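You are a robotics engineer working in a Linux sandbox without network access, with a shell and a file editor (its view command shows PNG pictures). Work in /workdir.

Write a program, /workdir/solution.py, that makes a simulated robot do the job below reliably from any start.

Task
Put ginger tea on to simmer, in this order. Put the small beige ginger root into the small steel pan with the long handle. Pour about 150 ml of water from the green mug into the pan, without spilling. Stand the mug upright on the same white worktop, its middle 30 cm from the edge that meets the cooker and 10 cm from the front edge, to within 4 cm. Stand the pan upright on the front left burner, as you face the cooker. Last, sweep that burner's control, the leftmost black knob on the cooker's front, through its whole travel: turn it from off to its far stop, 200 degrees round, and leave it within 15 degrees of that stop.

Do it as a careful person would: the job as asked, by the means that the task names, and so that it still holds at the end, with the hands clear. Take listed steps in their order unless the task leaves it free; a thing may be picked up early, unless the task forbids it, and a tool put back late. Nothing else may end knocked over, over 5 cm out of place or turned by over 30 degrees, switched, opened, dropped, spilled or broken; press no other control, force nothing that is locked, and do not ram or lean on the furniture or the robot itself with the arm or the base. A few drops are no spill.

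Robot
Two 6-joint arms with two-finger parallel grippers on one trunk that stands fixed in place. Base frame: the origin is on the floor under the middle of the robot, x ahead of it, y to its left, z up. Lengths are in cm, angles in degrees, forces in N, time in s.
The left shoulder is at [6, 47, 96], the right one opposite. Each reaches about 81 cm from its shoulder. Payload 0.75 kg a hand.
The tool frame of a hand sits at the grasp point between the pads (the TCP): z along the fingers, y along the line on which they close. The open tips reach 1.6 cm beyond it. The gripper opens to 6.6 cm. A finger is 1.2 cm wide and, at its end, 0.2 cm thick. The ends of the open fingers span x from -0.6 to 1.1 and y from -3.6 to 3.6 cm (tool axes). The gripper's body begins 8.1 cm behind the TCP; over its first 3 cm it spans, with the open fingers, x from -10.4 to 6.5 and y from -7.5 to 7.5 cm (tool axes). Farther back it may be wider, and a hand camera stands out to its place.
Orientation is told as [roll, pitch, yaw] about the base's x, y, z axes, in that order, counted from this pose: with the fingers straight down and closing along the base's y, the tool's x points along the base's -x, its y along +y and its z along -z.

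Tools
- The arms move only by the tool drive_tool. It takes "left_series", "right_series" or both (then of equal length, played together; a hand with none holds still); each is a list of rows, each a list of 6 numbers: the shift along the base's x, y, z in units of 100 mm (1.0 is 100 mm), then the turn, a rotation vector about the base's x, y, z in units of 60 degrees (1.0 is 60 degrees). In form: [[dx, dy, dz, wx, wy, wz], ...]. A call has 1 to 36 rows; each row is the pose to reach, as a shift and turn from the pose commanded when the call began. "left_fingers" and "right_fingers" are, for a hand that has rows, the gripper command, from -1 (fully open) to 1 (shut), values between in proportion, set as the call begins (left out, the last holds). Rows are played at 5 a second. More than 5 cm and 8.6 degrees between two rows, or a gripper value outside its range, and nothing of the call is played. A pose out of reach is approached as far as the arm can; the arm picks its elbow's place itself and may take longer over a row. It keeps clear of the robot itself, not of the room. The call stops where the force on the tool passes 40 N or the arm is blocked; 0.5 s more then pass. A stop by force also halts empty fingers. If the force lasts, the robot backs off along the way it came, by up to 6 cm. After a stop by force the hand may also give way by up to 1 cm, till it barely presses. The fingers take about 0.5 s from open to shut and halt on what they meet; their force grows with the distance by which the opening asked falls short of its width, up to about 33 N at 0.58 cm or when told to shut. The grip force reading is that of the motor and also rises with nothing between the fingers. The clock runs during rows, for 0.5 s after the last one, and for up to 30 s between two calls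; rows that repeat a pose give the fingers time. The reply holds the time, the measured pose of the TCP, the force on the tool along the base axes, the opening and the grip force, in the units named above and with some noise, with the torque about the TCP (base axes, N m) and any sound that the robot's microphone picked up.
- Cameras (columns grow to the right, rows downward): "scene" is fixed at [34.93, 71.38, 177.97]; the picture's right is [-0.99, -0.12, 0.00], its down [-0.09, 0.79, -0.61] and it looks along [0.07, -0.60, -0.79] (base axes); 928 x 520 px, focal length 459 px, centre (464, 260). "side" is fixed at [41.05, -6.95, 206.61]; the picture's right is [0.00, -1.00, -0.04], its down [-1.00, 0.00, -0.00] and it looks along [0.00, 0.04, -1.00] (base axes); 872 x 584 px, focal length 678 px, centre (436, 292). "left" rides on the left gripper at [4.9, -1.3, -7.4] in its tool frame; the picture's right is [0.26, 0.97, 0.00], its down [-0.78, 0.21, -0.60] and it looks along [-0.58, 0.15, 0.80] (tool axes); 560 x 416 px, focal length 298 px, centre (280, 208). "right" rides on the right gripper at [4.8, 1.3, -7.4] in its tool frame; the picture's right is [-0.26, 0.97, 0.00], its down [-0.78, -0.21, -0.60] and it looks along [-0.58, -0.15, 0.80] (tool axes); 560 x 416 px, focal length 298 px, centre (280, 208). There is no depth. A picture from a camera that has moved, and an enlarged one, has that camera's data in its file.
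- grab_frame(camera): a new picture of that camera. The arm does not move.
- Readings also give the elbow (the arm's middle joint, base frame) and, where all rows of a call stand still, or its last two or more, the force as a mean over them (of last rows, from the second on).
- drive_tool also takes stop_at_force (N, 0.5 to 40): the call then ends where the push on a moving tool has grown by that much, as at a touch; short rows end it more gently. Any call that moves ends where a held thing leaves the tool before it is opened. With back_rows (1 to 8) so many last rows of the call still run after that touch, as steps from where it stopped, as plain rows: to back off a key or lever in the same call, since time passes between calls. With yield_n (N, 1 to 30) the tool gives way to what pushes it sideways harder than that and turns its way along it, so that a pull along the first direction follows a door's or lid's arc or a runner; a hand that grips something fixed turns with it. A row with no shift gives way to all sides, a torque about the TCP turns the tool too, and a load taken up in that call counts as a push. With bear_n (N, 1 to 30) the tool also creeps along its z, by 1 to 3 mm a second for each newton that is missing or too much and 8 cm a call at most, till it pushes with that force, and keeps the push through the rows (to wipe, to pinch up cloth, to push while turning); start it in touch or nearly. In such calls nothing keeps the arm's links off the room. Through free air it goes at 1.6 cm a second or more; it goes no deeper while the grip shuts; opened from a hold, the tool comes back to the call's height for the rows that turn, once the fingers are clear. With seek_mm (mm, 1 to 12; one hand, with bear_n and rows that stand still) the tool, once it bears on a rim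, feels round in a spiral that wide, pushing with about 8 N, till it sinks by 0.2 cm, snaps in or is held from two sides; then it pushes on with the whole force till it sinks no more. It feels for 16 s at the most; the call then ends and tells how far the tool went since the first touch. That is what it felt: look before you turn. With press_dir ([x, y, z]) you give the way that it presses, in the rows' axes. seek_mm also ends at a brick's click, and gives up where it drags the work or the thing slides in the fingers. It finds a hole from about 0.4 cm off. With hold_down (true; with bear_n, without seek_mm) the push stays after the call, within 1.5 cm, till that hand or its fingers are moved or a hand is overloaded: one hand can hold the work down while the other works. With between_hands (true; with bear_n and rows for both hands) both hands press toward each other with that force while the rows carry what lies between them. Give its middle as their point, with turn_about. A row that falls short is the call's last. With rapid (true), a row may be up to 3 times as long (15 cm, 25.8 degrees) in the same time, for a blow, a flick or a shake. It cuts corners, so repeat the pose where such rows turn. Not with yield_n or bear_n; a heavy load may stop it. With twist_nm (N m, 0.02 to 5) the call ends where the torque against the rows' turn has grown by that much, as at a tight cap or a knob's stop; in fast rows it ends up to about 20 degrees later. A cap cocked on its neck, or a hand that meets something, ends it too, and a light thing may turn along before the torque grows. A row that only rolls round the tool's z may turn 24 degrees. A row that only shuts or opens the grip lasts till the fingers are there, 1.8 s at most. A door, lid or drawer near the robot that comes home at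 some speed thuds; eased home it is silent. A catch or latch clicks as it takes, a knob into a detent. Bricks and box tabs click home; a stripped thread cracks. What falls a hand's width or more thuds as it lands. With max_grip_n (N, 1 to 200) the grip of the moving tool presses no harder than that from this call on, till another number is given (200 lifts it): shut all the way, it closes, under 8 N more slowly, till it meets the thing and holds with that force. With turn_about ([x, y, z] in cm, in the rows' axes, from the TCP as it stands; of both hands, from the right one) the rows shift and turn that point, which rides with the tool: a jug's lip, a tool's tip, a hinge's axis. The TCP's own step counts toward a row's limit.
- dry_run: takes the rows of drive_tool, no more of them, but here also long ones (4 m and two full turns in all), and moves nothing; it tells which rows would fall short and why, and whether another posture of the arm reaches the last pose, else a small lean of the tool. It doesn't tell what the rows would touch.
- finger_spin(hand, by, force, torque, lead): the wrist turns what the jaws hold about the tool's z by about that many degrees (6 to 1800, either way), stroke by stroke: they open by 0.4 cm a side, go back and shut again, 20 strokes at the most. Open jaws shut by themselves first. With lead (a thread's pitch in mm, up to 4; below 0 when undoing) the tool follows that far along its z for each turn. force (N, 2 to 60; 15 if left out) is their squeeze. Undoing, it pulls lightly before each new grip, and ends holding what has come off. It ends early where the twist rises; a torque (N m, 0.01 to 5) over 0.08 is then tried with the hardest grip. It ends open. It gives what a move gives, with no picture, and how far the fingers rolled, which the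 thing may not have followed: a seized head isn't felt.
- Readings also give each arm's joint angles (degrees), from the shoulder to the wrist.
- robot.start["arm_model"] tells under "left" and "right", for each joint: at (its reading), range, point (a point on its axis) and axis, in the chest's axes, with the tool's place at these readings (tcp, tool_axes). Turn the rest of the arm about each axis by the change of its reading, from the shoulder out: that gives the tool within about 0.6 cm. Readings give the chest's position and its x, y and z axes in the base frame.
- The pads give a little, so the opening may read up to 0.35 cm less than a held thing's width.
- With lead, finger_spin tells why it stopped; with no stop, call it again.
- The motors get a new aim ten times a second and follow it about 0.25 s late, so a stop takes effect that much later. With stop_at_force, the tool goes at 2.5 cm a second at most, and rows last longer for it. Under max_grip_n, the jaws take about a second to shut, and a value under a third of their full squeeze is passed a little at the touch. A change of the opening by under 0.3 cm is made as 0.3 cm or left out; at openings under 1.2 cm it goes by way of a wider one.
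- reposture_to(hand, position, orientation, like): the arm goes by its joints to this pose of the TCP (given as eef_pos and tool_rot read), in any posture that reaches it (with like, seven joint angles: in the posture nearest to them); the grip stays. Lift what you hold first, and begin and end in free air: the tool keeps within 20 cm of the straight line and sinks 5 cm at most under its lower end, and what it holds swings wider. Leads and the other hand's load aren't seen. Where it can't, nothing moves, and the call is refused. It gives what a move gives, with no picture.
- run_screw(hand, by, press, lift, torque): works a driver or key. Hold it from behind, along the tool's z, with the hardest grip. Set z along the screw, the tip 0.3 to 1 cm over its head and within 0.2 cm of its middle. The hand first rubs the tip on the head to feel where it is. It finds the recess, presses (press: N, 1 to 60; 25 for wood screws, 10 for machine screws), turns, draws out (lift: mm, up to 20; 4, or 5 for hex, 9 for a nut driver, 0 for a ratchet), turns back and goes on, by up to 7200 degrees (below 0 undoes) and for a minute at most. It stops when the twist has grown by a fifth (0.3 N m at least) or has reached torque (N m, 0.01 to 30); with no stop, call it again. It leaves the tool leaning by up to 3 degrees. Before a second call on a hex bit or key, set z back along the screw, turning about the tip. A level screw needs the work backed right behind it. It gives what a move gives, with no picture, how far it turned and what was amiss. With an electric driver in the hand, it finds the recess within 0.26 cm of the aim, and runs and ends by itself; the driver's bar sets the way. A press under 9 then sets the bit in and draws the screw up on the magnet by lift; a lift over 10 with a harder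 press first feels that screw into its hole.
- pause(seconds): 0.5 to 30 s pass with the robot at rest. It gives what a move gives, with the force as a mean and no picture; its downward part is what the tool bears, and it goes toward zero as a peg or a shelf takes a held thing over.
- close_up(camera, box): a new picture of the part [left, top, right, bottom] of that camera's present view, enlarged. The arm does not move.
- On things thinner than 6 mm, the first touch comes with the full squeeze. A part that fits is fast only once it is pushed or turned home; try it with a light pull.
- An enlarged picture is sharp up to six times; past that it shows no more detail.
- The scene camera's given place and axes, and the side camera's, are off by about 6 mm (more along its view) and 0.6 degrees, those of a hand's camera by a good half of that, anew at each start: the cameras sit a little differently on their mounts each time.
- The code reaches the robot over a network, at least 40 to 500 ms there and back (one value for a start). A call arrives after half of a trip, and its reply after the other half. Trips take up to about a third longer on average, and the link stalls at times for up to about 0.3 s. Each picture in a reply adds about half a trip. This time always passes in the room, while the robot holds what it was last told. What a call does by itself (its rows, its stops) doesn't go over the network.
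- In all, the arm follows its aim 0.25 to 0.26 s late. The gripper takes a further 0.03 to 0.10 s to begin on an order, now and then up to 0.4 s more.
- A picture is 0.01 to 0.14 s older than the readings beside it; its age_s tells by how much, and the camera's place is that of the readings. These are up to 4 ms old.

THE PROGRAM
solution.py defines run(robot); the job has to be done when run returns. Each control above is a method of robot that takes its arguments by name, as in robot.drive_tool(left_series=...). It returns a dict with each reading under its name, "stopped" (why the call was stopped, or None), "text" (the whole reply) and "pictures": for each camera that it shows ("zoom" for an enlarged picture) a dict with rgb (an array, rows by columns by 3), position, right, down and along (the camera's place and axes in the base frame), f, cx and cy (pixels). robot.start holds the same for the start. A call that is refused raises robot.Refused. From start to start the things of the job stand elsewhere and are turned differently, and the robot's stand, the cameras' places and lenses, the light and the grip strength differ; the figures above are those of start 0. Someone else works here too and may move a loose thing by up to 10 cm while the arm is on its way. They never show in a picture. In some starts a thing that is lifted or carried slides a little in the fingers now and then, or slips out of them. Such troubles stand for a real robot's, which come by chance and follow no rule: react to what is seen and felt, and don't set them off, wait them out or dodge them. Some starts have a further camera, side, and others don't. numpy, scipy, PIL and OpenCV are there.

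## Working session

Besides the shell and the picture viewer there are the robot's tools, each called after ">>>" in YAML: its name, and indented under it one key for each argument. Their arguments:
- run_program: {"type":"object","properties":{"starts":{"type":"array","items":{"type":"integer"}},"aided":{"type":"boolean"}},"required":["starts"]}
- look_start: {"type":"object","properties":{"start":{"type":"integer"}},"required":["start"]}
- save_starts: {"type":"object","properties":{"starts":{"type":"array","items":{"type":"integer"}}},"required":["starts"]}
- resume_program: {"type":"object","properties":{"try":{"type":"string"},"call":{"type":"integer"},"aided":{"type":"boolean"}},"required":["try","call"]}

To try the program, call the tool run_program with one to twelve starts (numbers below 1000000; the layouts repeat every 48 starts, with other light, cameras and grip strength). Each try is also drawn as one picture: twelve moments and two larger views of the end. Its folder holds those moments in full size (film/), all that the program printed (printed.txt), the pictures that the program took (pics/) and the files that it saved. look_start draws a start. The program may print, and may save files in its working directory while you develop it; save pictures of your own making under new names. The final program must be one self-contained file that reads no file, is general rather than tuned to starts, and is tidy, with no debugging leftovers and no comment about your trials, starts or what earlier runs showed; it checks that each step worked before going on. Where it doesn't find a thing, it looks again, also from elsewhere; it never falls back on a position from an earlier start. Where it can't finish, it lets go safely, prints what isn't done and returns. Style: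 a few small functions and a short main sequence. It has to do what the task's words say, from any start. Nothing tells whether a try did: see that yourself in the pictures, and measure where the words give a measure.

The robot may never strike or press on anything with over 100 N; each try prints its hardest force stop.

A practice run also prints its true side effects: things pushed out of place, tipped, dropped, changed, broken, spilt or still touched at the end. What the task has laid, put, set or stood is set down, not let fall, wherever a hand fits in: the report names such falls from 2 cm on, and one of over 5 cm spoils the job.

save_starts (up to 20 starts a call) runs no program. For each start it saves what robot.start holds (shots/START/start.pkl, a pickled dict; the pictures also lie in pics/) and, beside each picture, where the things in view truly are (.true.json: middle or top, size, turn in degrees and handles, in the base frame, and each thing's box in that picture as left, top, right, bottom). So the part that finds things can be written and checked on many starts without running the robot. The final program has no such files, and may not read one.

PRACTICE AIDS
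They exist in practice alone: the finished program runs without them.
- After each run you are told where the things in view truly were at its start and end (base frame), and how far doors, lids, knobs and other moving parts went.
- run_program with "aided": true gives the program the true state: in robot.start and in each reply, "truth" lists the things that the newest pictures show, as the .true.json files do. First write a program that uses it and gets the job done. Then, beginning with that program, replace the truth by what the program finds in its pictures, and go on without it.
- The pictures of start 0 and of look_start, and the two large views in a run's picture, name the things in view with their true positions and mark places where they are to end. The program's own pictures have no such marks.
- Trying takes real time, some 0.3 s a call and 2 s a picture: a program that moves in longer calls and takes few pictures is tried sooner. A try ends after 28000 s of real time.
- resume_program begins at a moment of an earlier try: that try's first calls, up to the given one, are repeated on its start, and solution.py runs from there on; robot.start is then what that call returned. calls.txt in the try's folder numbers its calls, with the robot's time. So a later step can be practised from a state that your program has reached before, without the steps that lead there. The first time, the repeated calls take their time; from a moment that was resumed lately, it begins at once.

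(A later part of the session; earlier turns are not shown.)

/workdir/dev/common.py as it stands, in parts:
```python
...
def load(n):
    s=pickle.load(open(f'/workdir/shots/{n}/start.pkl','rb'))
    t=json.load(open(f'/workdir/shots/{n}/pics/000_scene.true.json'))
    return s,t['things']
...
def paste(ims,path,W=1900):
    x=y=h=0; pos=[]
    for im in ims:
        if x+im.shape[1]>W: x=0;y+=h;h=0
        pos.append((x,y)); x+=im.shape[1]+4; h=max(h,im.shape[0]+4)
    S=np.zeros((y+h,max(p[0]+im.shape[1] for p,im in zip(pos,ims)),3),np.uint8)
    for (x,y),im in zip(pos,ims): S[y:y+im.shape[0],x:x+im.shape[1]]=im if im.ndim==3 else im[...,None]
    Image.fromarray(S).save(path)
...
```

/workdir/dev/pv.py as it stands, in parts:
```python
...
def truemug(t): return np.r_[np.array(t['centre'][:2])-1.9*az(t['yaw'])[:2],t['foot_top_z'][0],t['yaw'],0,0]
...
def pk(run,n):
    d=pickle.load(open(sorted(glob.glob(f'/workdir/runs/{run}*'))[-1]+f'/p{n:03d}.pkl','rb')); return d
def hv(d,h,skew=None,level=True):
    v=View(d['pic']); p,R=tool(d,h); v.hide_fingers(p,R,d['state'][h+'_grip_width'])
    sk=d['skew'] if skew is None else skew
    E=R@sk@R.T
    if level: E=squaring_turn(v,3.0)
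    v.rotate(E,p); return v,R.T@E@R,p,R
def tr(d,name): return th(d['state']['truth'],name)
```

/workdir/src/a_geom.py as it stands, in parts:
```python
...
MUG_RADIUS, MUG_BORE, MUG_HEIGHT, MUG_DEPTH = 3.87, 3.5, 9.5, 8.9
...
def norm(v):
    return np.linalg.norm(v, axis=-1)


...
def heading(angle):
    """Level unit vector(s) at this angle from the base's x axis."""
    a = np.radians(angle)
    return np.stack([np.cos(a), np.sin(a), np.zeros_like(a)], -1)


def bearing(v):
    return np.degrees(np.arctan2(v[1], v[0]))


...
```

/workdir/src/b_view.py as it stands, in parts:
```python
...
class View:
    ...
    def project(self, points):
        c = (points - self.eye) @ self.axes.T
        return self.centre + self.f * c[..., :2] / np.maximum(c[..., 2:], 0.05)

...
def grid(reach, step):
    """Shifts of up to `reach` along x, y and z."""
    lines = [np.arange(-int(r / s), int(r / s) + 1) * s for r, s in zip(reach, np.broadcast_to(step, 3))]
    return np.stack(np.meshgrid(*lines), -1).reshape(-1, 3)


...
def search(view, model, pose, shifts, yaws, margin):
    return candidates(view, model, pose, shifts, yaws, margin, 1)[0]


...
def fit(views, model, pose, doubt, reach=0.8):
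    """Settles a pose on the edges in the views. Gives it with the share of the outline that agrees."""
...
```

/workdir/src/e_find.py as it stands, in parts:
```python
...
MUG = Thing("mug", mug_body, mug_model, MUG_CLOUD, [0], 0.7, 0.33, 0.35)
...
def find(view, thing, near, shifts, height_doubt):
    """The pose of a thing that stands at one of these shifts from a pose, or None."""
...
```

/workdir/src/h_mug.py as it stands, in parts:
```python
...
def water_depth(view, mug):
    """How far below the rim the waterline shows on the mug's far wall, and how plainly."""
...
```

```bash
cd /workdir; cat src/h_mug.py src/k_knob.py; cat dev/x.py dev/e13.py dev/mk.sh
```

```text
# ---------------------------------------------------------------- the water

def water_depth(view, mug):
    """How far below the rim the waterline shows on the mug's far wall, and how plainly."""
    depths = np.arange(0.8, MUG_DEPTH + 0.5, 0.025)
    wall = MUG_BORE * heading(bearing(mug[:3] - view.eye) + np.linspace(-45, 45, 31))
    pixels = view.project(mug[:3] + wall + (MUG_HEIGHT - depths)[:, None, None] * Z)
    colour = np.stack([ndimage.map_coordinates(view.rgb[..., k], [pixels[..., 1] - 0.5, pixels[..., 0] - 0.5], order=1)
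                       for k in range(3)]).mean(2)
    red, _, blue = np.log(colour + 5)
    step = ndimage.gaussian_filter1d(2 * blue - 3 * red, 3, order=1, mode="nearest") * 7.5
    return depths[step.argmax()], step.max()


def tilt_holding(volume):
    """The tilt at which the mug just holds so many ml."""
    return np.interp(volume, (0, 154, 207, 260, 342), (80, 54, 45, 31, 0))


def mug_grip(mug, back):
    """The fingers go through the ear's bend till their tips meet the wall, which keeps the mug from swinging."""
    axes = aim(mug[3] + 180, 44)
    return mug[:3] + (MUG_RADIUS + back) * heading(mug[3]) + 5 * Z - 1.6 * axes[:, 2], axes


def measure_water(kitchen):
    """How many ml the mug holds."""
    hand = kitchen.left
    mug, view = kitchen.look_down(hand, MUG, 7, 12, 86)
    zoomed = hand.close_up(view, mug[:3] + 7 * Z, 5)
    mug, score = fit([view, zoomed], mug_model, mug, [1, 1, 1, 5, 0, 0], 0.3)
    depth, plain = water_depth(zoomed, mug)
    print('water', mug[:4], round(score, 2), 'depth', round(depth, 2), round(plain, 2), 'ml', round((MUG_DEPTH - depth) * np.pi * MUG_BORE ** 2))  #dbg
    return (MUG_DEPTH - depth) * np.pi * MUG_BORE ** 2


def see_mug_held(hand, level=False):
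    """Notes how the mug sits in the hand now; it may have slid. Gives the view."""
    view = hand.look(level)
    slips = [turn(angle * axis) for axis, angle in ((Y, 0), (Y, -10), (Y, -22), (X, 12), (X, -12), (Z, 14), (Z, -14))]
    mug, score = best_fit(view, mug_model, [hand.held_pose(slip) for slip in slips], [0.6, 0.6, 0.6, 4, 6, 6], 0.7)
    old = hand.hold  #dbg
    if score > 0.45:
        mug[3] += bearing((hand.place - mug[:3]) @ axes_of(mug))
        hand.note_hold(mug)
    print('held', round(score, 2), 'tilt', round(norm(mug[4:]), 1), 'slid', hand.hold[0] - old[0], turn_of(hand.hold[1] @ old[1].T), 'skew', turn_of(hand.skew), true_tilt(hand, MUG))  #dbg
    return view


def take_mug(kitchen):
    hand, mug = kitchen.left, kitchen.poses["mug"]
    hand.travel(*mug_grip(mug, 6))
    for back in (1.5, None):
        view = hand.look(level=False)
        mug = search(view, mug_body, mug, grid((2, 2, 2), 0.4), [0], 0.4)
        mug, score = fit([view], mug_model, mug, [2, 2, 2, 2, 0, 0], 0.6)
        print('near', mug[:4], round(score, 2))  #dbg
        if score < 0.45:
            raise Setback("the mug isn't before the fingers")
        if back:
            hand.move(*mug_grip(mug, back), speed=5, within=0.3)
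    kitchen.poses["mug"] = mug
    hand.fingers(3.2)
    hand.move(*mug_grip(mug, -0.7), speed=3)
    hand.grasp(MUG, mug + np.r_[-0.7 * heading(mug[3]), 0, 0, 0], 200)
    hand.move(hand.place + 3 * Z, speed=3, within=0.6)
    see_mug_held(hand)


def pouring_pose(hand, pan, tilt, rise=0.0):
    """The mug leans to the left, with its lowest edge over the pan as well as its lip: water runs down to it."""
    course = bearing(pan[:3] - SHOULDERS[hand.side])
    ahead, left = heading(course), heading(course + 90)
    axes = turn(-ahead * tilt) @ turn(Z * (course + 180))
    aside = MUG_HEIGHT / 2 * np.sin(np.radians(max(tilt, 35)))
    edge = pan[:3] - aside * left - (1 + 0.5 * rise) * ahead + (PAN_HEIGHT + 1.3 + rise) * Z
    return hand.bringing(edge + MUG_RADIUS * axes[:, 1], axes)


def tip_mug(hand, pan, goal, step, rise=lambda tilt: 0):
    """Tilts the mug over the pan, `step` degrees a row."""
    for _ in range(3):
        tilt = norm(hand.held_pose()[4:])
        tilts = np.linspace(tilt, goal, int(abs(goal - tilt) / step) + 2)[1:]
        if hand.play([pouring_pose(hand, pan, t, rise(t)) for t in (*tilts, goal)]):
            return
    raise Setback("the mug can't be tilted")


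def pour(kitchen, volume):
    hand = kitchen.left
    ready, last = tilt_holding(volume) - 9, tilt_holding(kitchen.water_to_keep)

    def go_and_look(pan):
        place, axes = pouring_pose(hand, pan, min(ready, 30), rise=7.5)
        hand.move(np.r_[hand.place[:2], max(hand.place[2], place[2] - 4)], speed=6)
        hand.move(place, axes, speed=7, within=0.8)
        return hand.hide_load(see_mug_held(hand, level=True))

    pan, _ = kitchen.inspect(hand, BOWL, go_and_look)
    hand.move(*pouring_pose(hand, pan, ready, rise=2), speed=6)
    hand.move(*pouring_pose(hand, pan, ready), speed=4, within=0.35)
    for goal in (last - 5, last):
        see_mug_held(hand, level=True)
        print('edge', true_edge(hand, bearing(pan[:3] - SHOULDERS[hand.side])))  #dbg
        tip_mug(hand, pan, goal, 1.2)
    hand.call("pause", seconds=2)
    print('aimed', round(last, 1), true_tilt(hand, MUG), 'edge', true_edge(hand, bearing(pan[:3] - SHOULDERS[hand.side])))  #dbg
    tip_mug(hand, pan, 0, 3.8, lambda tilt: min(4, max(last - tilt, 0) / 8))
    see_mug_held(hand)


def stand_mug(kitchen, goal):
    hand = kitchen.left
    course = bearing(goal - SHOULDERS[hand.side])
    stand = np.r_[goal[:2], kitchen.poses["mug"][2]] + 0.9 * heading(course)
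    hand.set_down(*hand.bringing(stand, turn(Z * (course + 180))))
    kitchen.poses["mug"] = np.r_[stand, course + 180, 0, 0]
    hand.let_go(-6 * hand.axes[:, 2])


def add_water(kitchen):
    goal = kitchen.corner + [10, 30, 0]
    for _ in range(4):
        volume = measure_water(kitchen)
        if kitchen.water_to_keep is None:
            kitchen.water_to_keep = volume - 150
        short = volume > kitchen.water_to_keep + 20
        if not short and norm(kitchen.poses["mug"][:2] - goal[:2]) < 3:
            print('poured', kitchen.water_to_keep + 150 - volume)  #dbg
            return
        take_mug(kitchen)
        if short:
            pour(kitchen, volume)
        stand_mug(kitchen, goal)
    raise Setback("the mug isn't emptied enough or isn't in its place")


# ---------------------------------------------------------------- the knob

def knob_grip(pivot, swing, back=0.0):
    """The tool's pose on the knob's base, swung about the knob's axis. It dips, to clear the robot's stand."""
    around = turn(-X * swing)
    return pivot + around @ [-1.75 - back, 0, 0.3], around @ aim(0, 47)


def read_knob(hand, pivot, reach):
    """Where the knob near this place stands and how far it is turned; None where it doesn't show."""
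    view = hand.look()
    poses = candidates(view, dial_model, np.r_[pivot, 0, 0, -90], grid([reach] * 3, (0.7, 0.3, 0.3)), [0], 0.3, 3)
    pose, score = best_fit(view, dial_model, poses, [2, 2, 2, 0, 0, 0], 0.5)
    mark = search(view, mark_model, pose, grid((0, 0.16, 0.16), 0.05), range(-60, 300, 4), 0.08)
    mark, plain = fit([view], mark_model, mark, [0, 0.5, 0.5, 15, 0, 0], 0.12)
    print('knob', pose[:3], round(score, 2), 'angle', round(mark[3], 1), round(plain, 2), 'true', truth(hand, 'front left knob')['now'])
    return (pose[:3], mark[3]) if min(score, plain) > 0.4 else None


def stroke_range(side, pivot):
    """The swings about the knob's axis in which the wrist stays well away from the shoulder."""
    def roomy(swing):
        place, axes = knob_grip(pivot, swing, 4)
        return norm(place - HAND_LENGTH * axes[:, 2] - SHOULDERS[side]) > 15
    first = next((swing for swing in range(-25, 10, 5) if roomy(swing)), 10)
    return first, max(35, first + 40)


def turn_knob(hand, pivot):
    first, last = stroke_range(hand.side, pivot)
    place, axes = knob_grip(pivot, 0, 4)
    like = max(postures(hand.side, *knob_grip(pivot, first)), key=wrist_ease)
    hand.swing_to(place + 18 * Z, axes, like)
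    hand.move(*knob_grip(pivot, max(first, 0), 4), within=0.5)
    pivot, angle = read_knob(hand, pivot, 3)
    for i in range(7):
        swing = min(last - first, KNOB_TRAVEL + 12 - angle)
        start = max(first, min(-swing / 2, last - swing))
        hand.move(*knob_grip(pivot, start, 3), within=0.4, **{f"{hand.side}_fingers": -0.8})
        pivot, angle = read_knob(hand, pivot, 1.5)
        hand.move(*knob_grip(pivot, start, 1.5), speed=4, within=0.3)
        hand.touch(X, 2, 10)
        print('at', turn(X*start) @ (hand.place-pivot), hand.reading('wrist_force'), hand.readings['stopped'] or '')
        hand.fingers(0, rows=8, max_grip_n=14)
        w = hand.opening; hand.look(False)
        place, axes = hand.place, hand.axes
        steps = list(np.linspace(0, swing, int(swing / 4) + 2)[1:]) + [swing]
        hand.play([(pivot + turn(-X * a) @ (place - pivot), turn(-X * a) @ axes) for a in steps])
        print('turned', round(swing), w, hand.opening, turn(X*(start+swing)) @ (hand.place-pivot), hand.reading('wrist_force'), hand.readings['stopped'] or ''); hand.look(False)
        hand.fingers(6.0, rows=4)
        hand.move(hand.place - 3.5 * X, speed=8)
        was = angle
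        pivot, angle = read_knob(hand, pivot, 1.5)
        if was + swing > KNOB_TRAVEL + 8 and angle > KNOB_TRAVEL - 4:
            break
    hand.move(hand.place + 15 * Z)


# ---- development aids
import pickle
from PIL import Image
np.set_printoptions(precision=2, suppress=True, linewidth=200)
def hands(robot):
    readings = dict(robot.start)
    return Hand(robot, "left", readings), Hand(robot, "right", readings)
def show(h, tag=''):
    L = h.readings; s = h.side
    print(tag, 't', L['t'], s[0], h.place, np.array(L[s+'_tool_rot']), 'F', np.round(L[s+'_wrist_force']), 'w', h.opening, L[s+'_gripper_force'], 'q', np.round(L[s+'_joint angles']), L.get('stopped') or '')
def keep(h, pic, name):
    pickle.dump({'pic': pic, 'state': {k: v for k, v in h.readings.items() if k not in ('pictures', 'arm_model')}, 'skew': h.skew}, open(name+'.pkl', 'wb'))
    Image.fromarray(np.asarray(pic['rgb'])).save(name+'.png')
def snap(h, name, level=True):
    v = h.look(level); keep(h, h.readings['pictures'][h.side], name); return v
def zoom(h, cam, P, r, name=None):
    v = View(START['pictures'][cam]); u, w = v.project(np.asarray(P, float)); s = r*v.scale(np.asarray(P, float))
    box = [max(0, u-s), max(0, w-s), min(v.size[0], u+s), min(v.size[1], w+s)]
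    p = h.call('close_up', camera=cam, box=[int(round(b)) for b in box])['pictures']['zoom']
    if name: keep(h, p, name)
    return View(p)
def truth(h, name):
    for t in h.readings['truth']:
        if t['name'] == name: return t
def brief(t): return t and {k: v for k, v in t.items() if k not in ('name', 'size', 'box', 'moves', 'axis', 'shut_open')}
def true_corner(h): return np.array(truth(h, 'left worktop')['top'])-[13, 32, 0]
def true_mug(h):
    t = truth(h, 'mug'); return np.r_[np.array(t['centre'][:2])-1.9*heading(t['yaw'])[:2], t['foot_top_z'][0], t['yaw'], 0, 0]
def true_pan(h):
    t = truth(h, 'milk pan'); return np.r_[np.array(t['handles'][0][:2])-16.0*heading(t['yaw'])[:2], t['foot_top_z'][0], t['yaw'], 0, 0]
START = {}
_call = Hand.call
COUNT = [0]
def _logged(self, control, **arguments):
    reply = _call(self, control, **arguments); COUNT[0] += 1
    for cam, pic in reply.get('pictures', {}).items():
        state = {k: v for k, v in self.readings.items() if k not in ('pictures', 'arm_model', 'text')}
        pickle.dump({'pic': pic, 'state': state, 'skew': self.skew, 'cam': cam}, open(f'p{COUNT[0]:03d}.pkl', 'wb'))
    return reply
Hand.call = _logged
def true_tilt(h, thing):
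    zoom(h, 'scene', h.place+4*h.axes[:, 2], 17); t = truth(h, {'pan': 'milk pan', 'ginger': 'ginger root'}.get(thing.name, thing.name))
    return t and ('true', t['tilt'], t['foot_top_z'][0])
def true_edge(h, course):
    t = truth(h, 'mug'); p = truth(h, 'milk pan')
    if not (t and p): return None
    a = turn(-heading(course)*t['tilt']) @ turn(Z*(course+180))
    return turn(-Z*course) @ (np.array(t['centre'])-a@[1.9, MUG_RADIUS, 4.75]-true_pan(h)[:3])

PROBE = False
def probe_table(hand, place, axes, ginger):
    a = hand.place; hand.touch(-Z, 4, 8); b = hand.place
    tips = b + np.array([[x, y * hand.opening / 2, 1.6] for x in (-.6, .6) for y in (-1, 1)]) @ hand.axes.T
    print('PROBE went', b - a, 'tips over fitted table', tips[:, 2] - ginger[2], hand.reading('wrist_force'))
    hand.move(place + 1.5 * Z, axes, speed=3); hand.move(place, axes, speed=3, within=0.35)
PROBE = True
def run(robot):
    START.update(robot.start); K = Kitchen(robot); L = K.left
    K.survey()
    put_ginger(K)
    add_water(K)
    L.park()
#!/bin/bash
# mk.sh exp.py : src/[a-y]_*.py + dev/x.py + exp ; no argument: the final program
cd /workdir
if [ $# -eq 0 ]; then cat src/[a-z]_*.py > solution.py; else cat src/[a-y]_*.py dev/x.py "$@" > solution.py; fi
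python3 -m py_compile solution.py && echo built
```

```bash
cd /workdir; cat runs/023_start21/printed.txt | cut -c1-230; ls runs/023_start21/*.pkl | xargs -n1 basename | tr '\n' ' '; cat dev/v.py dev/t6.py dev/pv.py
```

```text
locate [('ginger', array([38.51, 10.86, 91.4 , 91.61]), 0.52), ('mug', array([ 45.26,  26.45,  91.4 , 150.64]), 0.43), ('pan', array([ 61.73,  22.38,  91.4 , 234.77]), 0.61)]
inspect ginger [38.05 10.97 91.95 91.64] 0.63 [ 2.76  0.6  -1.48]
near [38.11 11.23 91.93 91.29] 0.6 [ 2.11 -2.25 -2.26]
at ginger [-0.06 -0.11 -0.15] [ 0.6 -1.2  3.9]
PROBE went [ 0.08  0.   -0.94] tips over fitted table [-0.43 -0.42 -0.64 -0.63] [ 1.1 -0.2  8.3]
gripped [ 0.01 -0.01  0.16] 2.54
inspect pan [ 61.08  22.41  92.29 234.77] 0.48 [ 2.24  1.34 -0.77]
release [0.   0.   3.21] [-0.12  0.    0.08] dip 68 ('true', 19, 91.2) [60.6, 22.9, 93.4] [61.48 22.81]
inspect pan [ 61.08  22.69  92.59 234.77] 0.6 [ 2.21 -0.01 -1.57]
ginger area 12.234524316530363
inspect mug [ 44.8   26.77  91.96 150.69] 0.44 [ 3.01  0.83 -0.42]
water [ 44.77  26.78  92.09 150.63] 0.4 depth 3.9 0.44 ml 192
near [ 43.6   25.7   91.92 150.68] 0.67
near [ 43.94  25.73  91.97 150.7 ] 0.63
held 0.83 tilt 1.1 slid [ 0.2  -0.06  0.08] [ 0.44 -1.29  1.06] skew [ 3.01  0.83 -0.42] ('true', 0, 94.4)
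held 0.8 tilt 29.4 slid [ 0.06  0.09 -0.1 ] [-0.53  0.45  1.05] skew [ 1.61 -0.24 -2.38] ('true', 31, 108.3)
inspect pan [ 60.63  22.78  92.23 234.77] 0.45 [ 1.61 -0.24 -2.38]
held 0.82 tilt 39.5 slid [ 0.03 -0.02 -0.03] [ 0.15 -0.42 -0.27] skew [ 2.18 -0.08 -2.58] ('true', 40, 100.2)
edge [-0.96 -2.46  9.07]
held 0.81 tilt 67.3 slid [0.02 0.03 0.03] [-0.28  0.11 -0.4 ] skew [ 2.37 -1.57 -2.27] ('true', 67, 100.8)
edge [-0.63 -3.77  9.68]
aimed 72.8 ('true', 73, 100.6) edge [-0.87 -3.77  9.51]
held 0.75 tilt 2.1 slid [-0.07  0.07 -0.05] [-0.55 -0.5  -0.37] skew [ 2.37 -1.57 -2.27] ('true', 7, 101.9)
over [0.19 0.05 1.82] [1.7 0.7 4.5]
STOP stopped in row 8 (left hand): the force on the tool changed by as much as w
set down [ 0.16 -0.05  0.04] [-2.   0.8 -6.8]
inspect mug [ 48.52  35.97  91.91 166.96] 0.36 [ 3.16 -1.29 -0.47]
water [ 48.45  35.96  92.13 166.79] 0.31 depth 6.78 0.12 ml 82
near [ 47.59  34.66  92.4  166.95] 0.7
near [ 47.91  34.86  92.31 166.95] 0.46
held 0.81 tilt 3.1 slid [ 0.06 -0.11  0.21] [ 1.48 -3.21  2.16] skew [ 3.16 -1.29 -0.47] ('true', 0, 94.5)
held 0.84 tilt 28.7 slid [ 0.14 -0.03 -0.11] [ 0.4  -0.24  0.95] skew [-0.02 -2.42 -2.73] ('true', 31, 107.7)
inspect pan [ 61.19  23.43  92.64 234.77] 0.31 [-0.02 -2.42 -2.73]
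held 0.82 tilt 59.0 slid [-0.01 -0.02  0.03] [ 0.1  -0.15 -0.18] skew [ 2.44 -1.1  -2.34] ('true', 59, 101.1)
edge [-0.51 -3.    9.94]
held 0.84 tilt 67.4 slid [0.03 0.03 0.08] [-0.27  0.25 -0.49] skew [ 2.46 -1.05 -2.24] ('true', 68, 102.0)
edge [-0.28 -3.13 10.93]
aimed 72.8 ('true', 73, 101.2) edge [-0.65 -2.98 10.11]
held 0.7 tilt 2.5 slid [-0.06  0.13  0.01] [-0.9  -0.14  0.2 ] skew [ 2.46 -1.05 -2.24] ('true', 6, 102.1)
over [0.15 0.02 1.93] [1.3 0.5 5.8]
STOP stopped in row 10 (left hand): the force on the tool changed by as much as 
set down [-0.04 -0.18 -0.59] [-6.4  0.7 -7. ]
inspect mug [ 48.62  35.65  91.96 169.96] 0.35 [ 3.24 -3.32 -1.38]
water [ 48.58  35.65  92.07 169.94] 0.31 depth 6.03 0.12 ml 111
near [ 47.66  34.42  92.78 169.96] 0.49
near [ 48.08  34.63  92.44 169.98] 0.45
Traceback (most recent call last):
  File "solution.py", line 1136, in run
    add_water(K)
    ~~~~~~~~~^^^
  File "solution.py", line 1011, in add_water
    take_mug(kitchen)
    ~~~~~~~~^^^^^^^^^
  File "solution.py", line 938, in take_mug
    raise Setback("the mug isn't before the fingers")
<run_path>.Setback: the mug isn't before the fingers
p003.pkl p004.pkl p005.pkl p006.pkl p009.pkl p013.pkl p029.pkl p034.pkl p035.pkl p042.pkl p045.pkl p046.pkl p050.pkl p053.pkl p059.pkl p060.pkl p064.pkl p065.pkl p068.pkl p069.pkl p071.pkl p072.pkl p075.pkl p077.pkl p078.pkl p090.pkl p091.pkl p095.pkl p098.pkl p104.pkl p105.pkl p109.pkl p110.pkl p115.pkl p116.pkl p118.pkl p119.pkl p122.pkl p124.pkl p125.pkl p137.pkl p138.pkl p142.pkl p145.pkl #!/usr/bin/env python3
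"""v.py RUN item... : item = call number (pics/NNN_*.png), name (saved png), fN (film frame N), film ; writes dev/a.png"""
import sys,glob,os,numpy as np,cv2
from PIL import Image
sys.path.insert(0,'/workdir/dev')
from common import paste
run=sorted(glob.glob(f'/workdir/runs/{sys.argv[1]}*'))[-1]
H=int(os.environ.get('H',400)); G=float(os.environ.get('G',0.7))
ims=[]
for it in sys.argv[2:]:
    if it.isdigit(): f=glob.glob(f'{run}/pics/{int(it):03d}_*.png')[0]
    elif it[0]=='f' and it[1:].isdigit(): f=glob.glob(f'{run}/film/{int(it[1:]):02d}_*.png')[0]
    else: f=f'{run}/{it}.png'
    a=np.array(Image.open(f).convert('RGB'))
    if a.shape[:2]==(416,560): a=a[::-1,::-1]
    a=cv2.resize(np.ascontiguousarray(a),None,fx=H/a.shape[0],fy=H/a.shape[0],interpolation=cv2.INTER_AREA)
    a=(255*(a/255.)**G).astype(np.uint8); cv2.putText(a,it,(4,16),0,0.55,(255,255,0),2); ims.append(a)
paste(ims,'/workdir/dev/a.png',int(os.environ.get('W',1700)))
from pv import *
import sys
ims=[]
for n in map(int,sys.argv[2:]):
    d=pk(sys.argv[1],n); v,sk,p,R=hv(d,'left',level=False)
    im=(255*(v.rgb/255)**.7).astype(np.uint8)[::-1,::-1].copy(); cv2.putText(im,str(n),(4,16),0,.6,(255,255,0),2); ims.append(im)
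paste(ims,'/workdir/dev/a.png',1700)
import sys; sys.path.insert(0,'/workdir/dev')
from common import *
import common
for f in sorted(glob.glob('/workdir/src/[a-y]_*.py')): exec(compile(open(f).read(),f,'exec'))
def draw(view,model,pose,im=None,col=(255,0,255),k=1,gamma=1):
    if im is None: im=cv2.resize((255*(view.rgb/255)**gamma).astype(np.uint8),None,fx=k,fy=k,interpolation=cv2.INTER_CUBIC)
    for e in placed_edges(view,model,pose):
        px=view.project(e.points)
        for p,s in zip(px,e.seen&view.shows(px)):
            if s: cv2.circle(im,tuple(np.round((p*k-0.5)*16).astype(int)),24,col,-1,cv2.LINE_AA,4)
    return im
def crop(im,view,P,r,k=1,size=None):
    u,v=view.project(np.asarray(P,float))*k; s=int(r*view.scale(np.asarray(P,float))*k)
    out=cv2.getRectSubPix(im,(2*s,2*s),(float(u),float(v)))
    return cv2.resize(out,(size,size),interpolation=cv2.INTER_AREA) if size else out
def handview(d,h,doubt=3.0):
    v=View(d['pic']); p,R=tool(d,h); v.hide_fingers(p,R,d['state'][h+'_grip_width'])
    E=squaring_turn(v,doubt); v.rotate(E,p); return v,E,p,R
def truemug(t): return np.r_[np.array(t['centre'][:2])-1.9*az(t['yaw'])[:2],t['foot_top_z'][0],t['yaw'],0,0]
def truepan(t): return np.r_[np.array(t['handles'][0][:2])-16.0*az(t['yaw'])[:2],t['foot_top_z'][0],t['yaw'],0,0]
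def pk(run,n):
    d=pickle.load(open(sorted(glob.glob(f'/workdir/runs/{run}*'))[-1]+f'/p{n:03d}.pkl','rb')); return d
def hv(d,h,skew=None,level=True):
    v=View(d['pic']); p,R=tool(d,h); v.hide_fingers(p,R,d['state'][h+'_grip_width'])
    sk=d['skew'] if skew is None else skew
    E=R@sk@R.T
    if level: E=squaring_turn(v,3.0)
    v.rotate(E,p); return v,R.T@E@R,p,R
def tr(d,name): return th(d['state']['truth'],name)
```

```bash
cd /workdir; python3 dev/t6.py 023_start21 45 46 90 91 137 138 59 64 71
```

```text
(no output)
```

View /workdir/dev/a.png

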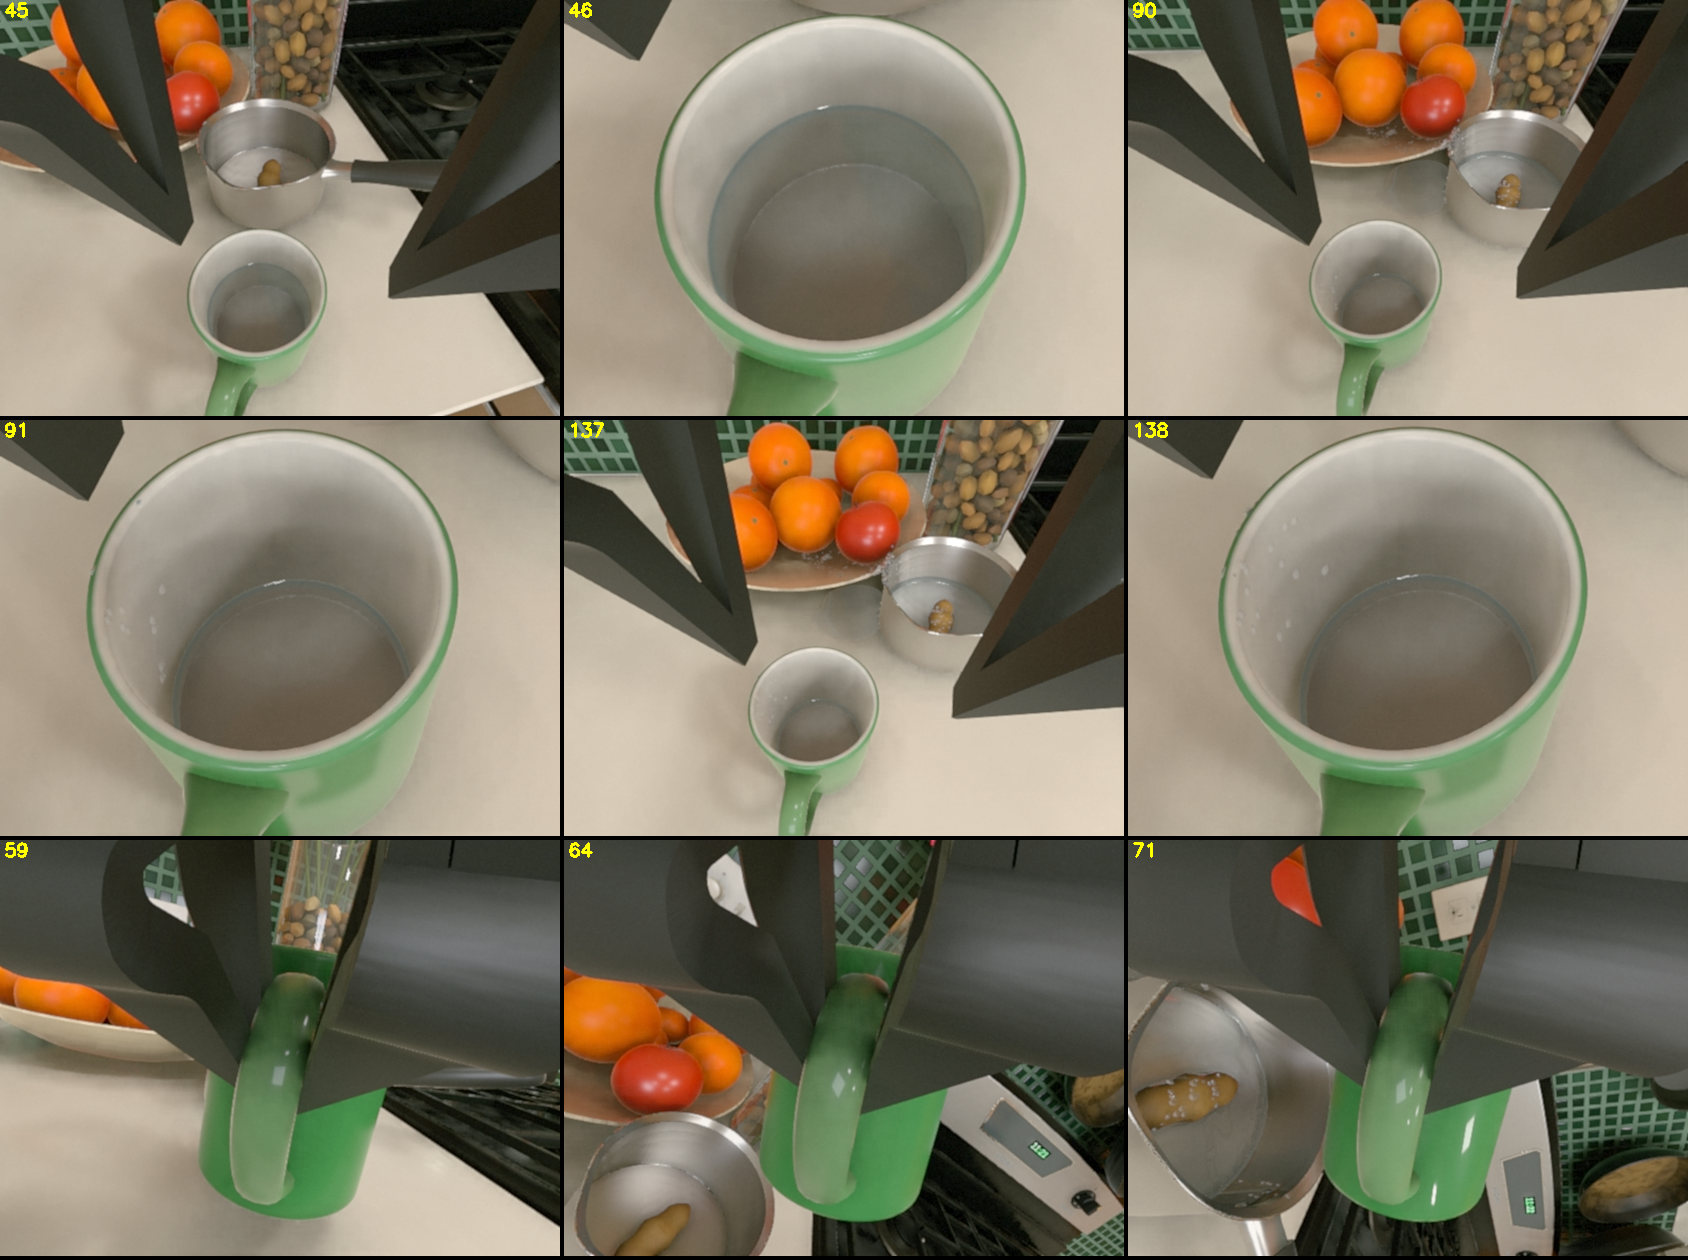

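```bash
cd /workdir; cat > dev/t7.py <<'E'
from pv import *
import sys
rows=[]
for run in sorted(glob.glob('/workdir/runs/0[12][0-9]_*')):
    fs=sorted(glob.glob(run+'/p[0-9]*.pkl'))
    ds=[(int(f[-7:-4]),pickle.load(open(f,'rb'))) for f in fs]
    for (n,d),(m,e) in zip(ds,ds[1:]):
        if d['cam']=='left' and e['cam']=='zoom' and m==n+1 and np.allclose(e['pic']['position'],d['pic']['position'],atol=.3):
            rows.append((run.split('/')[-1],n))
print(rows)
E
cd dev; python3 t7.py; grep -h "^water" ../runs/0[12]*/printed.txt | cut -c1-100
```

```text
[('015_start4', 4), ('016_start4', 5), ('017_start4', 11), ('017_start4', 61), ('018_start5', 11), ('018_start5', 62), ('018_start5', 113), ('018_start5', 162), ('018_start5', 211), ('020_start0', 45), ('020_start6', 57), ('022_start0', 40), ('022_start0', 90), ('023_start21', 45), ('023_start21', 90), ('023_start21', 137), ('023_start6', 42), ('023_start6', 93)]
water [ 40.16  21.12  91.53 149.62   0.     0.  ] 0.41 depth 3.53 0.52 ml 199
water [ 41.96  31.09  91.63 149.43   0.     0.  ] 0.4 depth 8.08 0.32 ml 26
water [ 39.27  21.44  92.38 150.76   0.     0.  ] 0.42 depth 3.53 0.36 ml 207
water [ 40.64  21.59  92.28 150.92   0.     0.  ] 0.38 depth 4.9 0.38 ml 154
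water [ 40.48  21.83  92.27 151.78   0.     0.  ] 0.36 depth 5.85 0.32 ml 117
water [ 40.72  21.59  92.31 147.5    0.     0.  ] 0.35 depth 6.68 0.26 ml 86
water [ 40.61  21.35  92.28 149.39   0.     0.  ] 0.37 depth 7.5 0.26 ml 54
water [ 49.48  11.68  91.62 148.75] 0.44 depth 3.65 0.46 ml 202
water [ 39.88   2.62  91.7  150.78] 0.3 depth 3.55 0.46 ml 206
water [ 49.52  11.73  91.65 149.18] 0.45 depth 3.63 0.47 ml 203
water [ 51.73  21.75  91.63 159.07] 0.47 depth 7.8 0.32 ml 42
water [ 44.77  26.78  92.09 150.63] 0.4 depth 3.9 0.44 ml 192
water [ 48.45  35.96  92.13 166.79] 0.31 depth 6.78 0.12 ml 82
water [ 48.58  35.65  92.07 169.94] 0.31 depth 6.03 0.12 ml 111
water [ 39.88   2.56  91.69 151.16] 0.33 depth 3.6 0.44 ml 204
water [ 40.71  10.16  91.69 492.98] 0.38 depth 7.55 0.28 ml 52
```

```bash
cd /workdir; cat > dev/t7.py <<'E'
from pv import *
import sys
cases=[('017_start4', 11), ('017_start4', 61), ('018_start5', 162), ('018_start5', 211), ('022_start0', 40), ('022_start0', 90), ('023_start21', 45), ('023_start21', 90), ('023_start21', 137), ('023_start6', 42), ('023_start6', 93)]
ims=[]
for run,n in cases:
    d,e=pk(run,n),pk(run,n+1)
    v,sk,p,R=hv(d,'left'); z,_,_,_=hv(e,'left',skew=sk,level=False)
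    m=truemug(tr(d,'mug'))
    m=find(v,MUG,m,grid((3,3,0),.8),1.0) if 0 else search(v,mug_body,m,grid((2,2,2),.4),[0],.4)
    m,s=fit([v],mug_model,m,[2,2,2,5,0,0],.6)
    m,s=fit([v,z],mug_model,m,[1,1,1,5,0,0],.3)
    depths=np.arange(0.8, MUG_DEPTH + 1, 0.025)
    wall = MUG_BORE * heading(bearing(m[:3] - z.eye) + np.linspace(-100, 100, 101))
    px = z.project(m[:3] + wall + (MUG_HEIGHT - depths)[:, None, None] * Z)
    col=np.stack([ndimage.map_coordinates(z.rgb[..., k], [px[..., 1] - 0.5, px[..., 0] - 0.5], order=1) for k in range(3)],-1)
    l=np.log(col+5); q=l[...,2]-l[...,0]; q-=np.median(q)
    a=np.hstack([(255*(col/255)**.6).astype(np.uint8),np.repeat(np.clip(128+q*600,0,255).astype(np.uint8)[...,None],3,2)])
    a=cv2.resize(a,None,fx=1.5,fy=1.3); 
    dd,pl=water_depth(z,m); cv2.line(a,(0,int((dd-.8)/.025*1.3)),(20,int((dd-.8)/.025*1.3)),(255,0,0),2)
    cv2.putText(a,f'{run[4:]} {n} {s:.2f}',(4,16),0,.5,(255,255,0),2); ims.append(a)
paste(ims,'/workdir/dev/a.png',1850)
E
cd dev; python3 t7.py
```

```text
(no output)
```

View /workdir/dev/a.png

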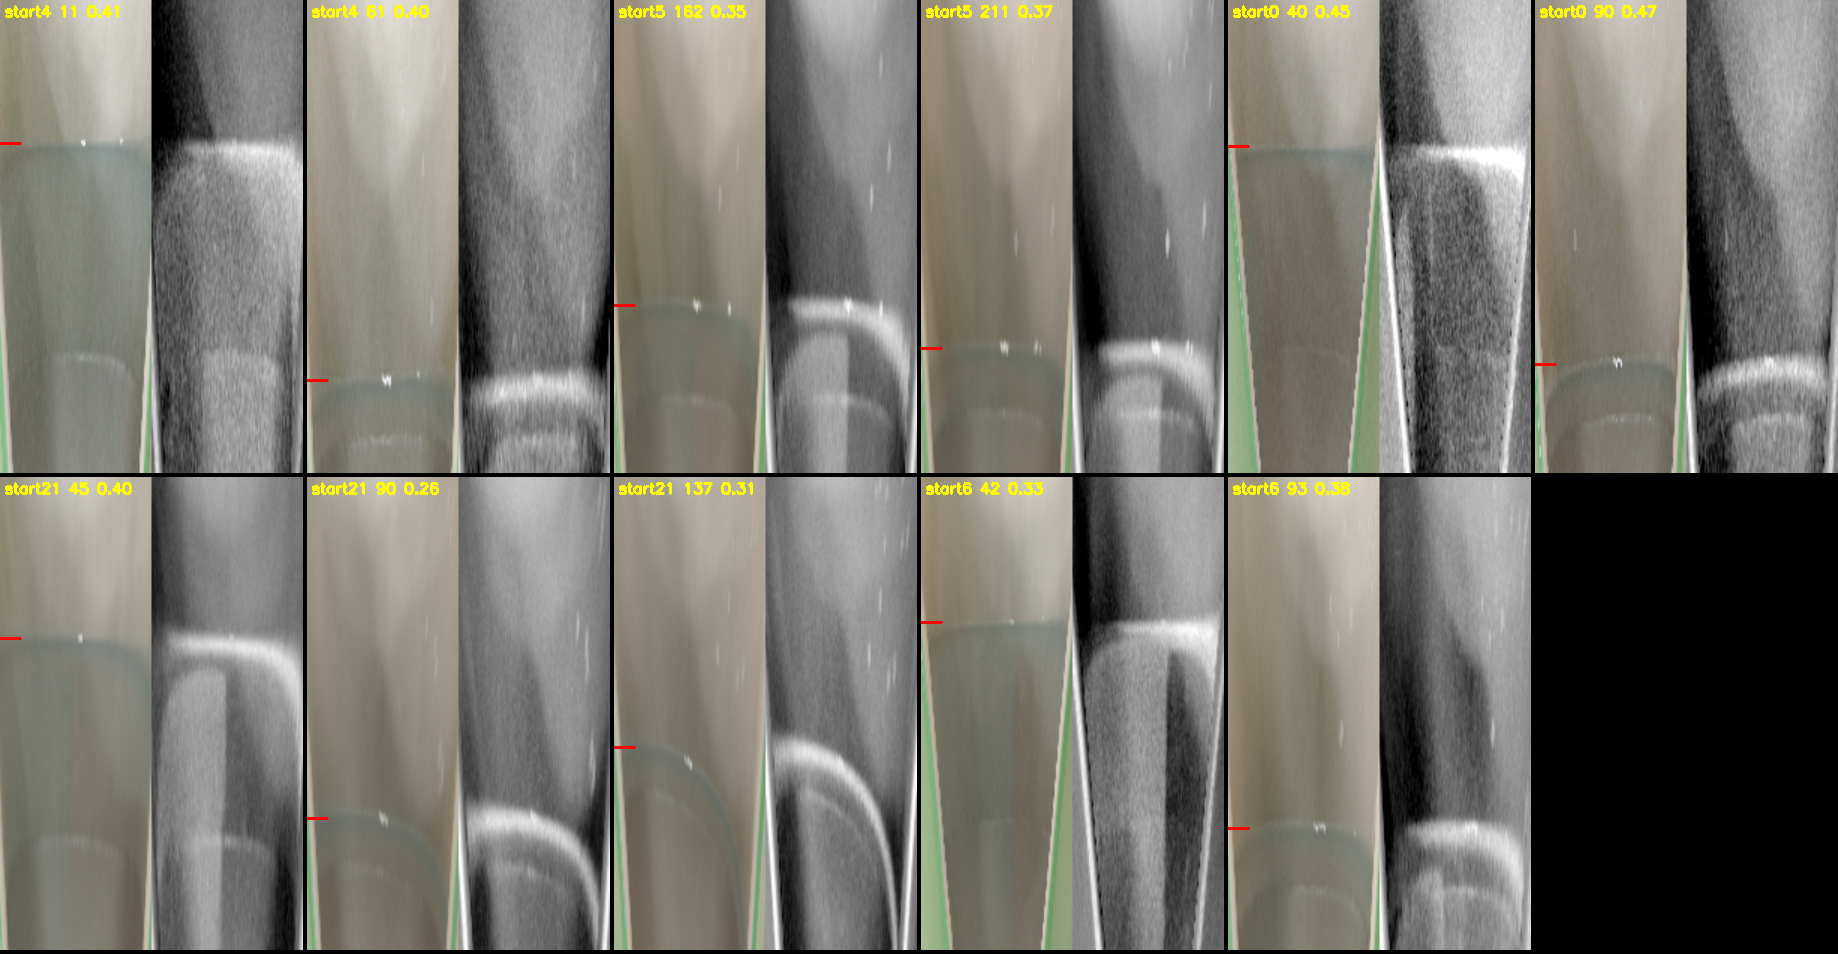

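```bash
cd /workdir; cat > dev/t7.py <<'E'
from pv import *
import sys,time
cases=[('017_start4', 11), ('017_start4', 61),('018_start5', 11), ('018_start5', 62), ('018_start5', 113), ('018_start5', 162), ('018_start5', 211), ('022_start0', 40), ('022_start0', 90), ('023_start21', 45), ('023_start21', 90), ('023_start21', 137), ('023_start6', 42), ('023_start6', 93)]
def wd(view, mug, arc, w, lm=0.09):
    red, _, blue = np.moveaxis(np.log(view.rgb + 5), -1, 0)
    depths = np.arange(0.8, MUG_DEPTH + 0.5, 0.025)
    wall = mug[:3] + MUG_HEIGHT * Z + MUG_BORE * heading(bearing(mug[:3] - view.eye) + np.linspace(-arc, arc, 41))
    tint=2*blue-3*red; best=[]
    for lean in grid((lm, lm, 0), 0.01):
        pixels = view.project(wall + depths[:, None, None] * (lean - Z))
        p = ndimage.map_coordinates(tint, [pixels[..., 1] - 0.5, pixels[..., 0] - 0.5], order=1,mode='nearest').mean(1)
        step = ndimage.gaussian_filter1d(p, 3, order=1, mode="nearest") * 7.5
        best.append((step.max()*np.exp(-.5*(norm(lean)/w)**2), depths[step.argmax()], *np.degrees(lean[:2])))
    return np.array(max(best))
np.set_printoptions(precision=2,suppress=True,linewidth=200)
for run,n in cases:
    d,e=pk(run,n),pk(run,n+1)
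    v,sk,p,R=hv(d,'left'); z,_,_,_=hv(e,'left',skew=sk,level=False)
    m=truemug(tr(d,'mug'))
    m=search(v,mug_body,m,grid((2,2,2),.4),[0],.4)
    m,s=fit([v],mug_model,m,[2,2,2,5,0,0],.6)
    m,s=fit([v,z],mug_model,m,[1,1,1,5,0,0],.3)
    m2,s2=fit([v,z],mug_model,m,[1,1,1,5,3,3],.3)
    t=time.time()
    print(run,n,round(s,2),np.array(water_depth(z,m)),wd(z,m,75,.2),wd(z,m,90,.2),m2[4:],round(s2,2),round(time.time()-t,1))
E
cd dev; python3 t7.py
```

```text
017_start4 11 0.41 [3.55 0.52] [0.49 3.55 0.   0.  ] [0.44 3.55 0.   0.  ] [-0.47 -0.67] 0.56 0.8
017_start4 61 0.4 [8.13 0.33] [ 0.3   7.63 -1.72  0.  ] [0.28 8.1  0.   0.  ] [0.35 0.73] 0.49 0.7
018_start5 11 0.4 [3.58 0.45] [ 0.42  3.48 -1.15  0.  ] [ 0.38  3.6   0.   -0.57] [-1.27 -0.62] 0.52 0.7
018_start5 62 0.38 [4.9  0.38] [ 0.36  4.83 -0.57  0.  ] [ 0.32  4.83 -0.57  0.  ] [-0.29 -0.67] 0.54 0.7
018_start5 113 0.36 [5.85 0.32] [ 0.31  5.65 -1.15  0.  ] [ 0.28  5.75 -0.57  0.  ] [-0.36 -0.82] 0.55 0.7
018_start5 162 0.35 [6.68 0.26] [ 0.28  6.73  0.   -0.57] [ 0.25  6.73  0.   -0.57] [-0.59 -0.81] 0.52 0.7
018_start5 211 0.37 [7.5  0.26] [ 0.26  7.35 -0.57  0.  ] [ 0.23  7.38 -0.57  0.  ] [-0.37 -0.74] 0.53 0.7
022_start0 40 0.45 [3.63 0.47] [0.45 3.63 0.   0.  ] [0.43 3.63 0.   0.  ] [-0.74 -0.38] 0.56 0.7
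022_start0 90 0.47 [7.8  0.32] [0.31 8.28 1.72 0.  ] [0.29 8.28 1.72 0.  ] [ 0.51 -0.52] 0.55 0.7
023_start21 45 0.4 [3.9  0.44] [ 0.42  3.85 -0.57 -0.57] [ 0.38  3.98  0.57 -0.57] [ 0.07 -0.54] 0.52 0.7
023_start21 90 0.26 [7.38 0.16] [ 0.25  7.98  2.29 -0.57] [ 0.24  7.98  2.29 -0.57] [-0.72 -2.57] 0.5 0.7
023_start21 137 0.31 [6.   0.12] [ 0.23  7.35  4.58 -2.29] [ 0.21  7.48  5.16 -2.29] [ 0.06 -2.26] 0.38 0.7
023_start6 42 0.33 [3.6  0.44] [0.41 3.65 0.57 0.  ] [0.39 3.65 0.57 0.  ] [-0.72 -1.11] 0.55 0.7
023_start6 93 0.38 [7.55 0.28] [ 0.28  7.4  -0.57  0.  ] [ 0.23  7.75  0.57 -0.57] [-0.55 -0.56] 0.52 0.7
```

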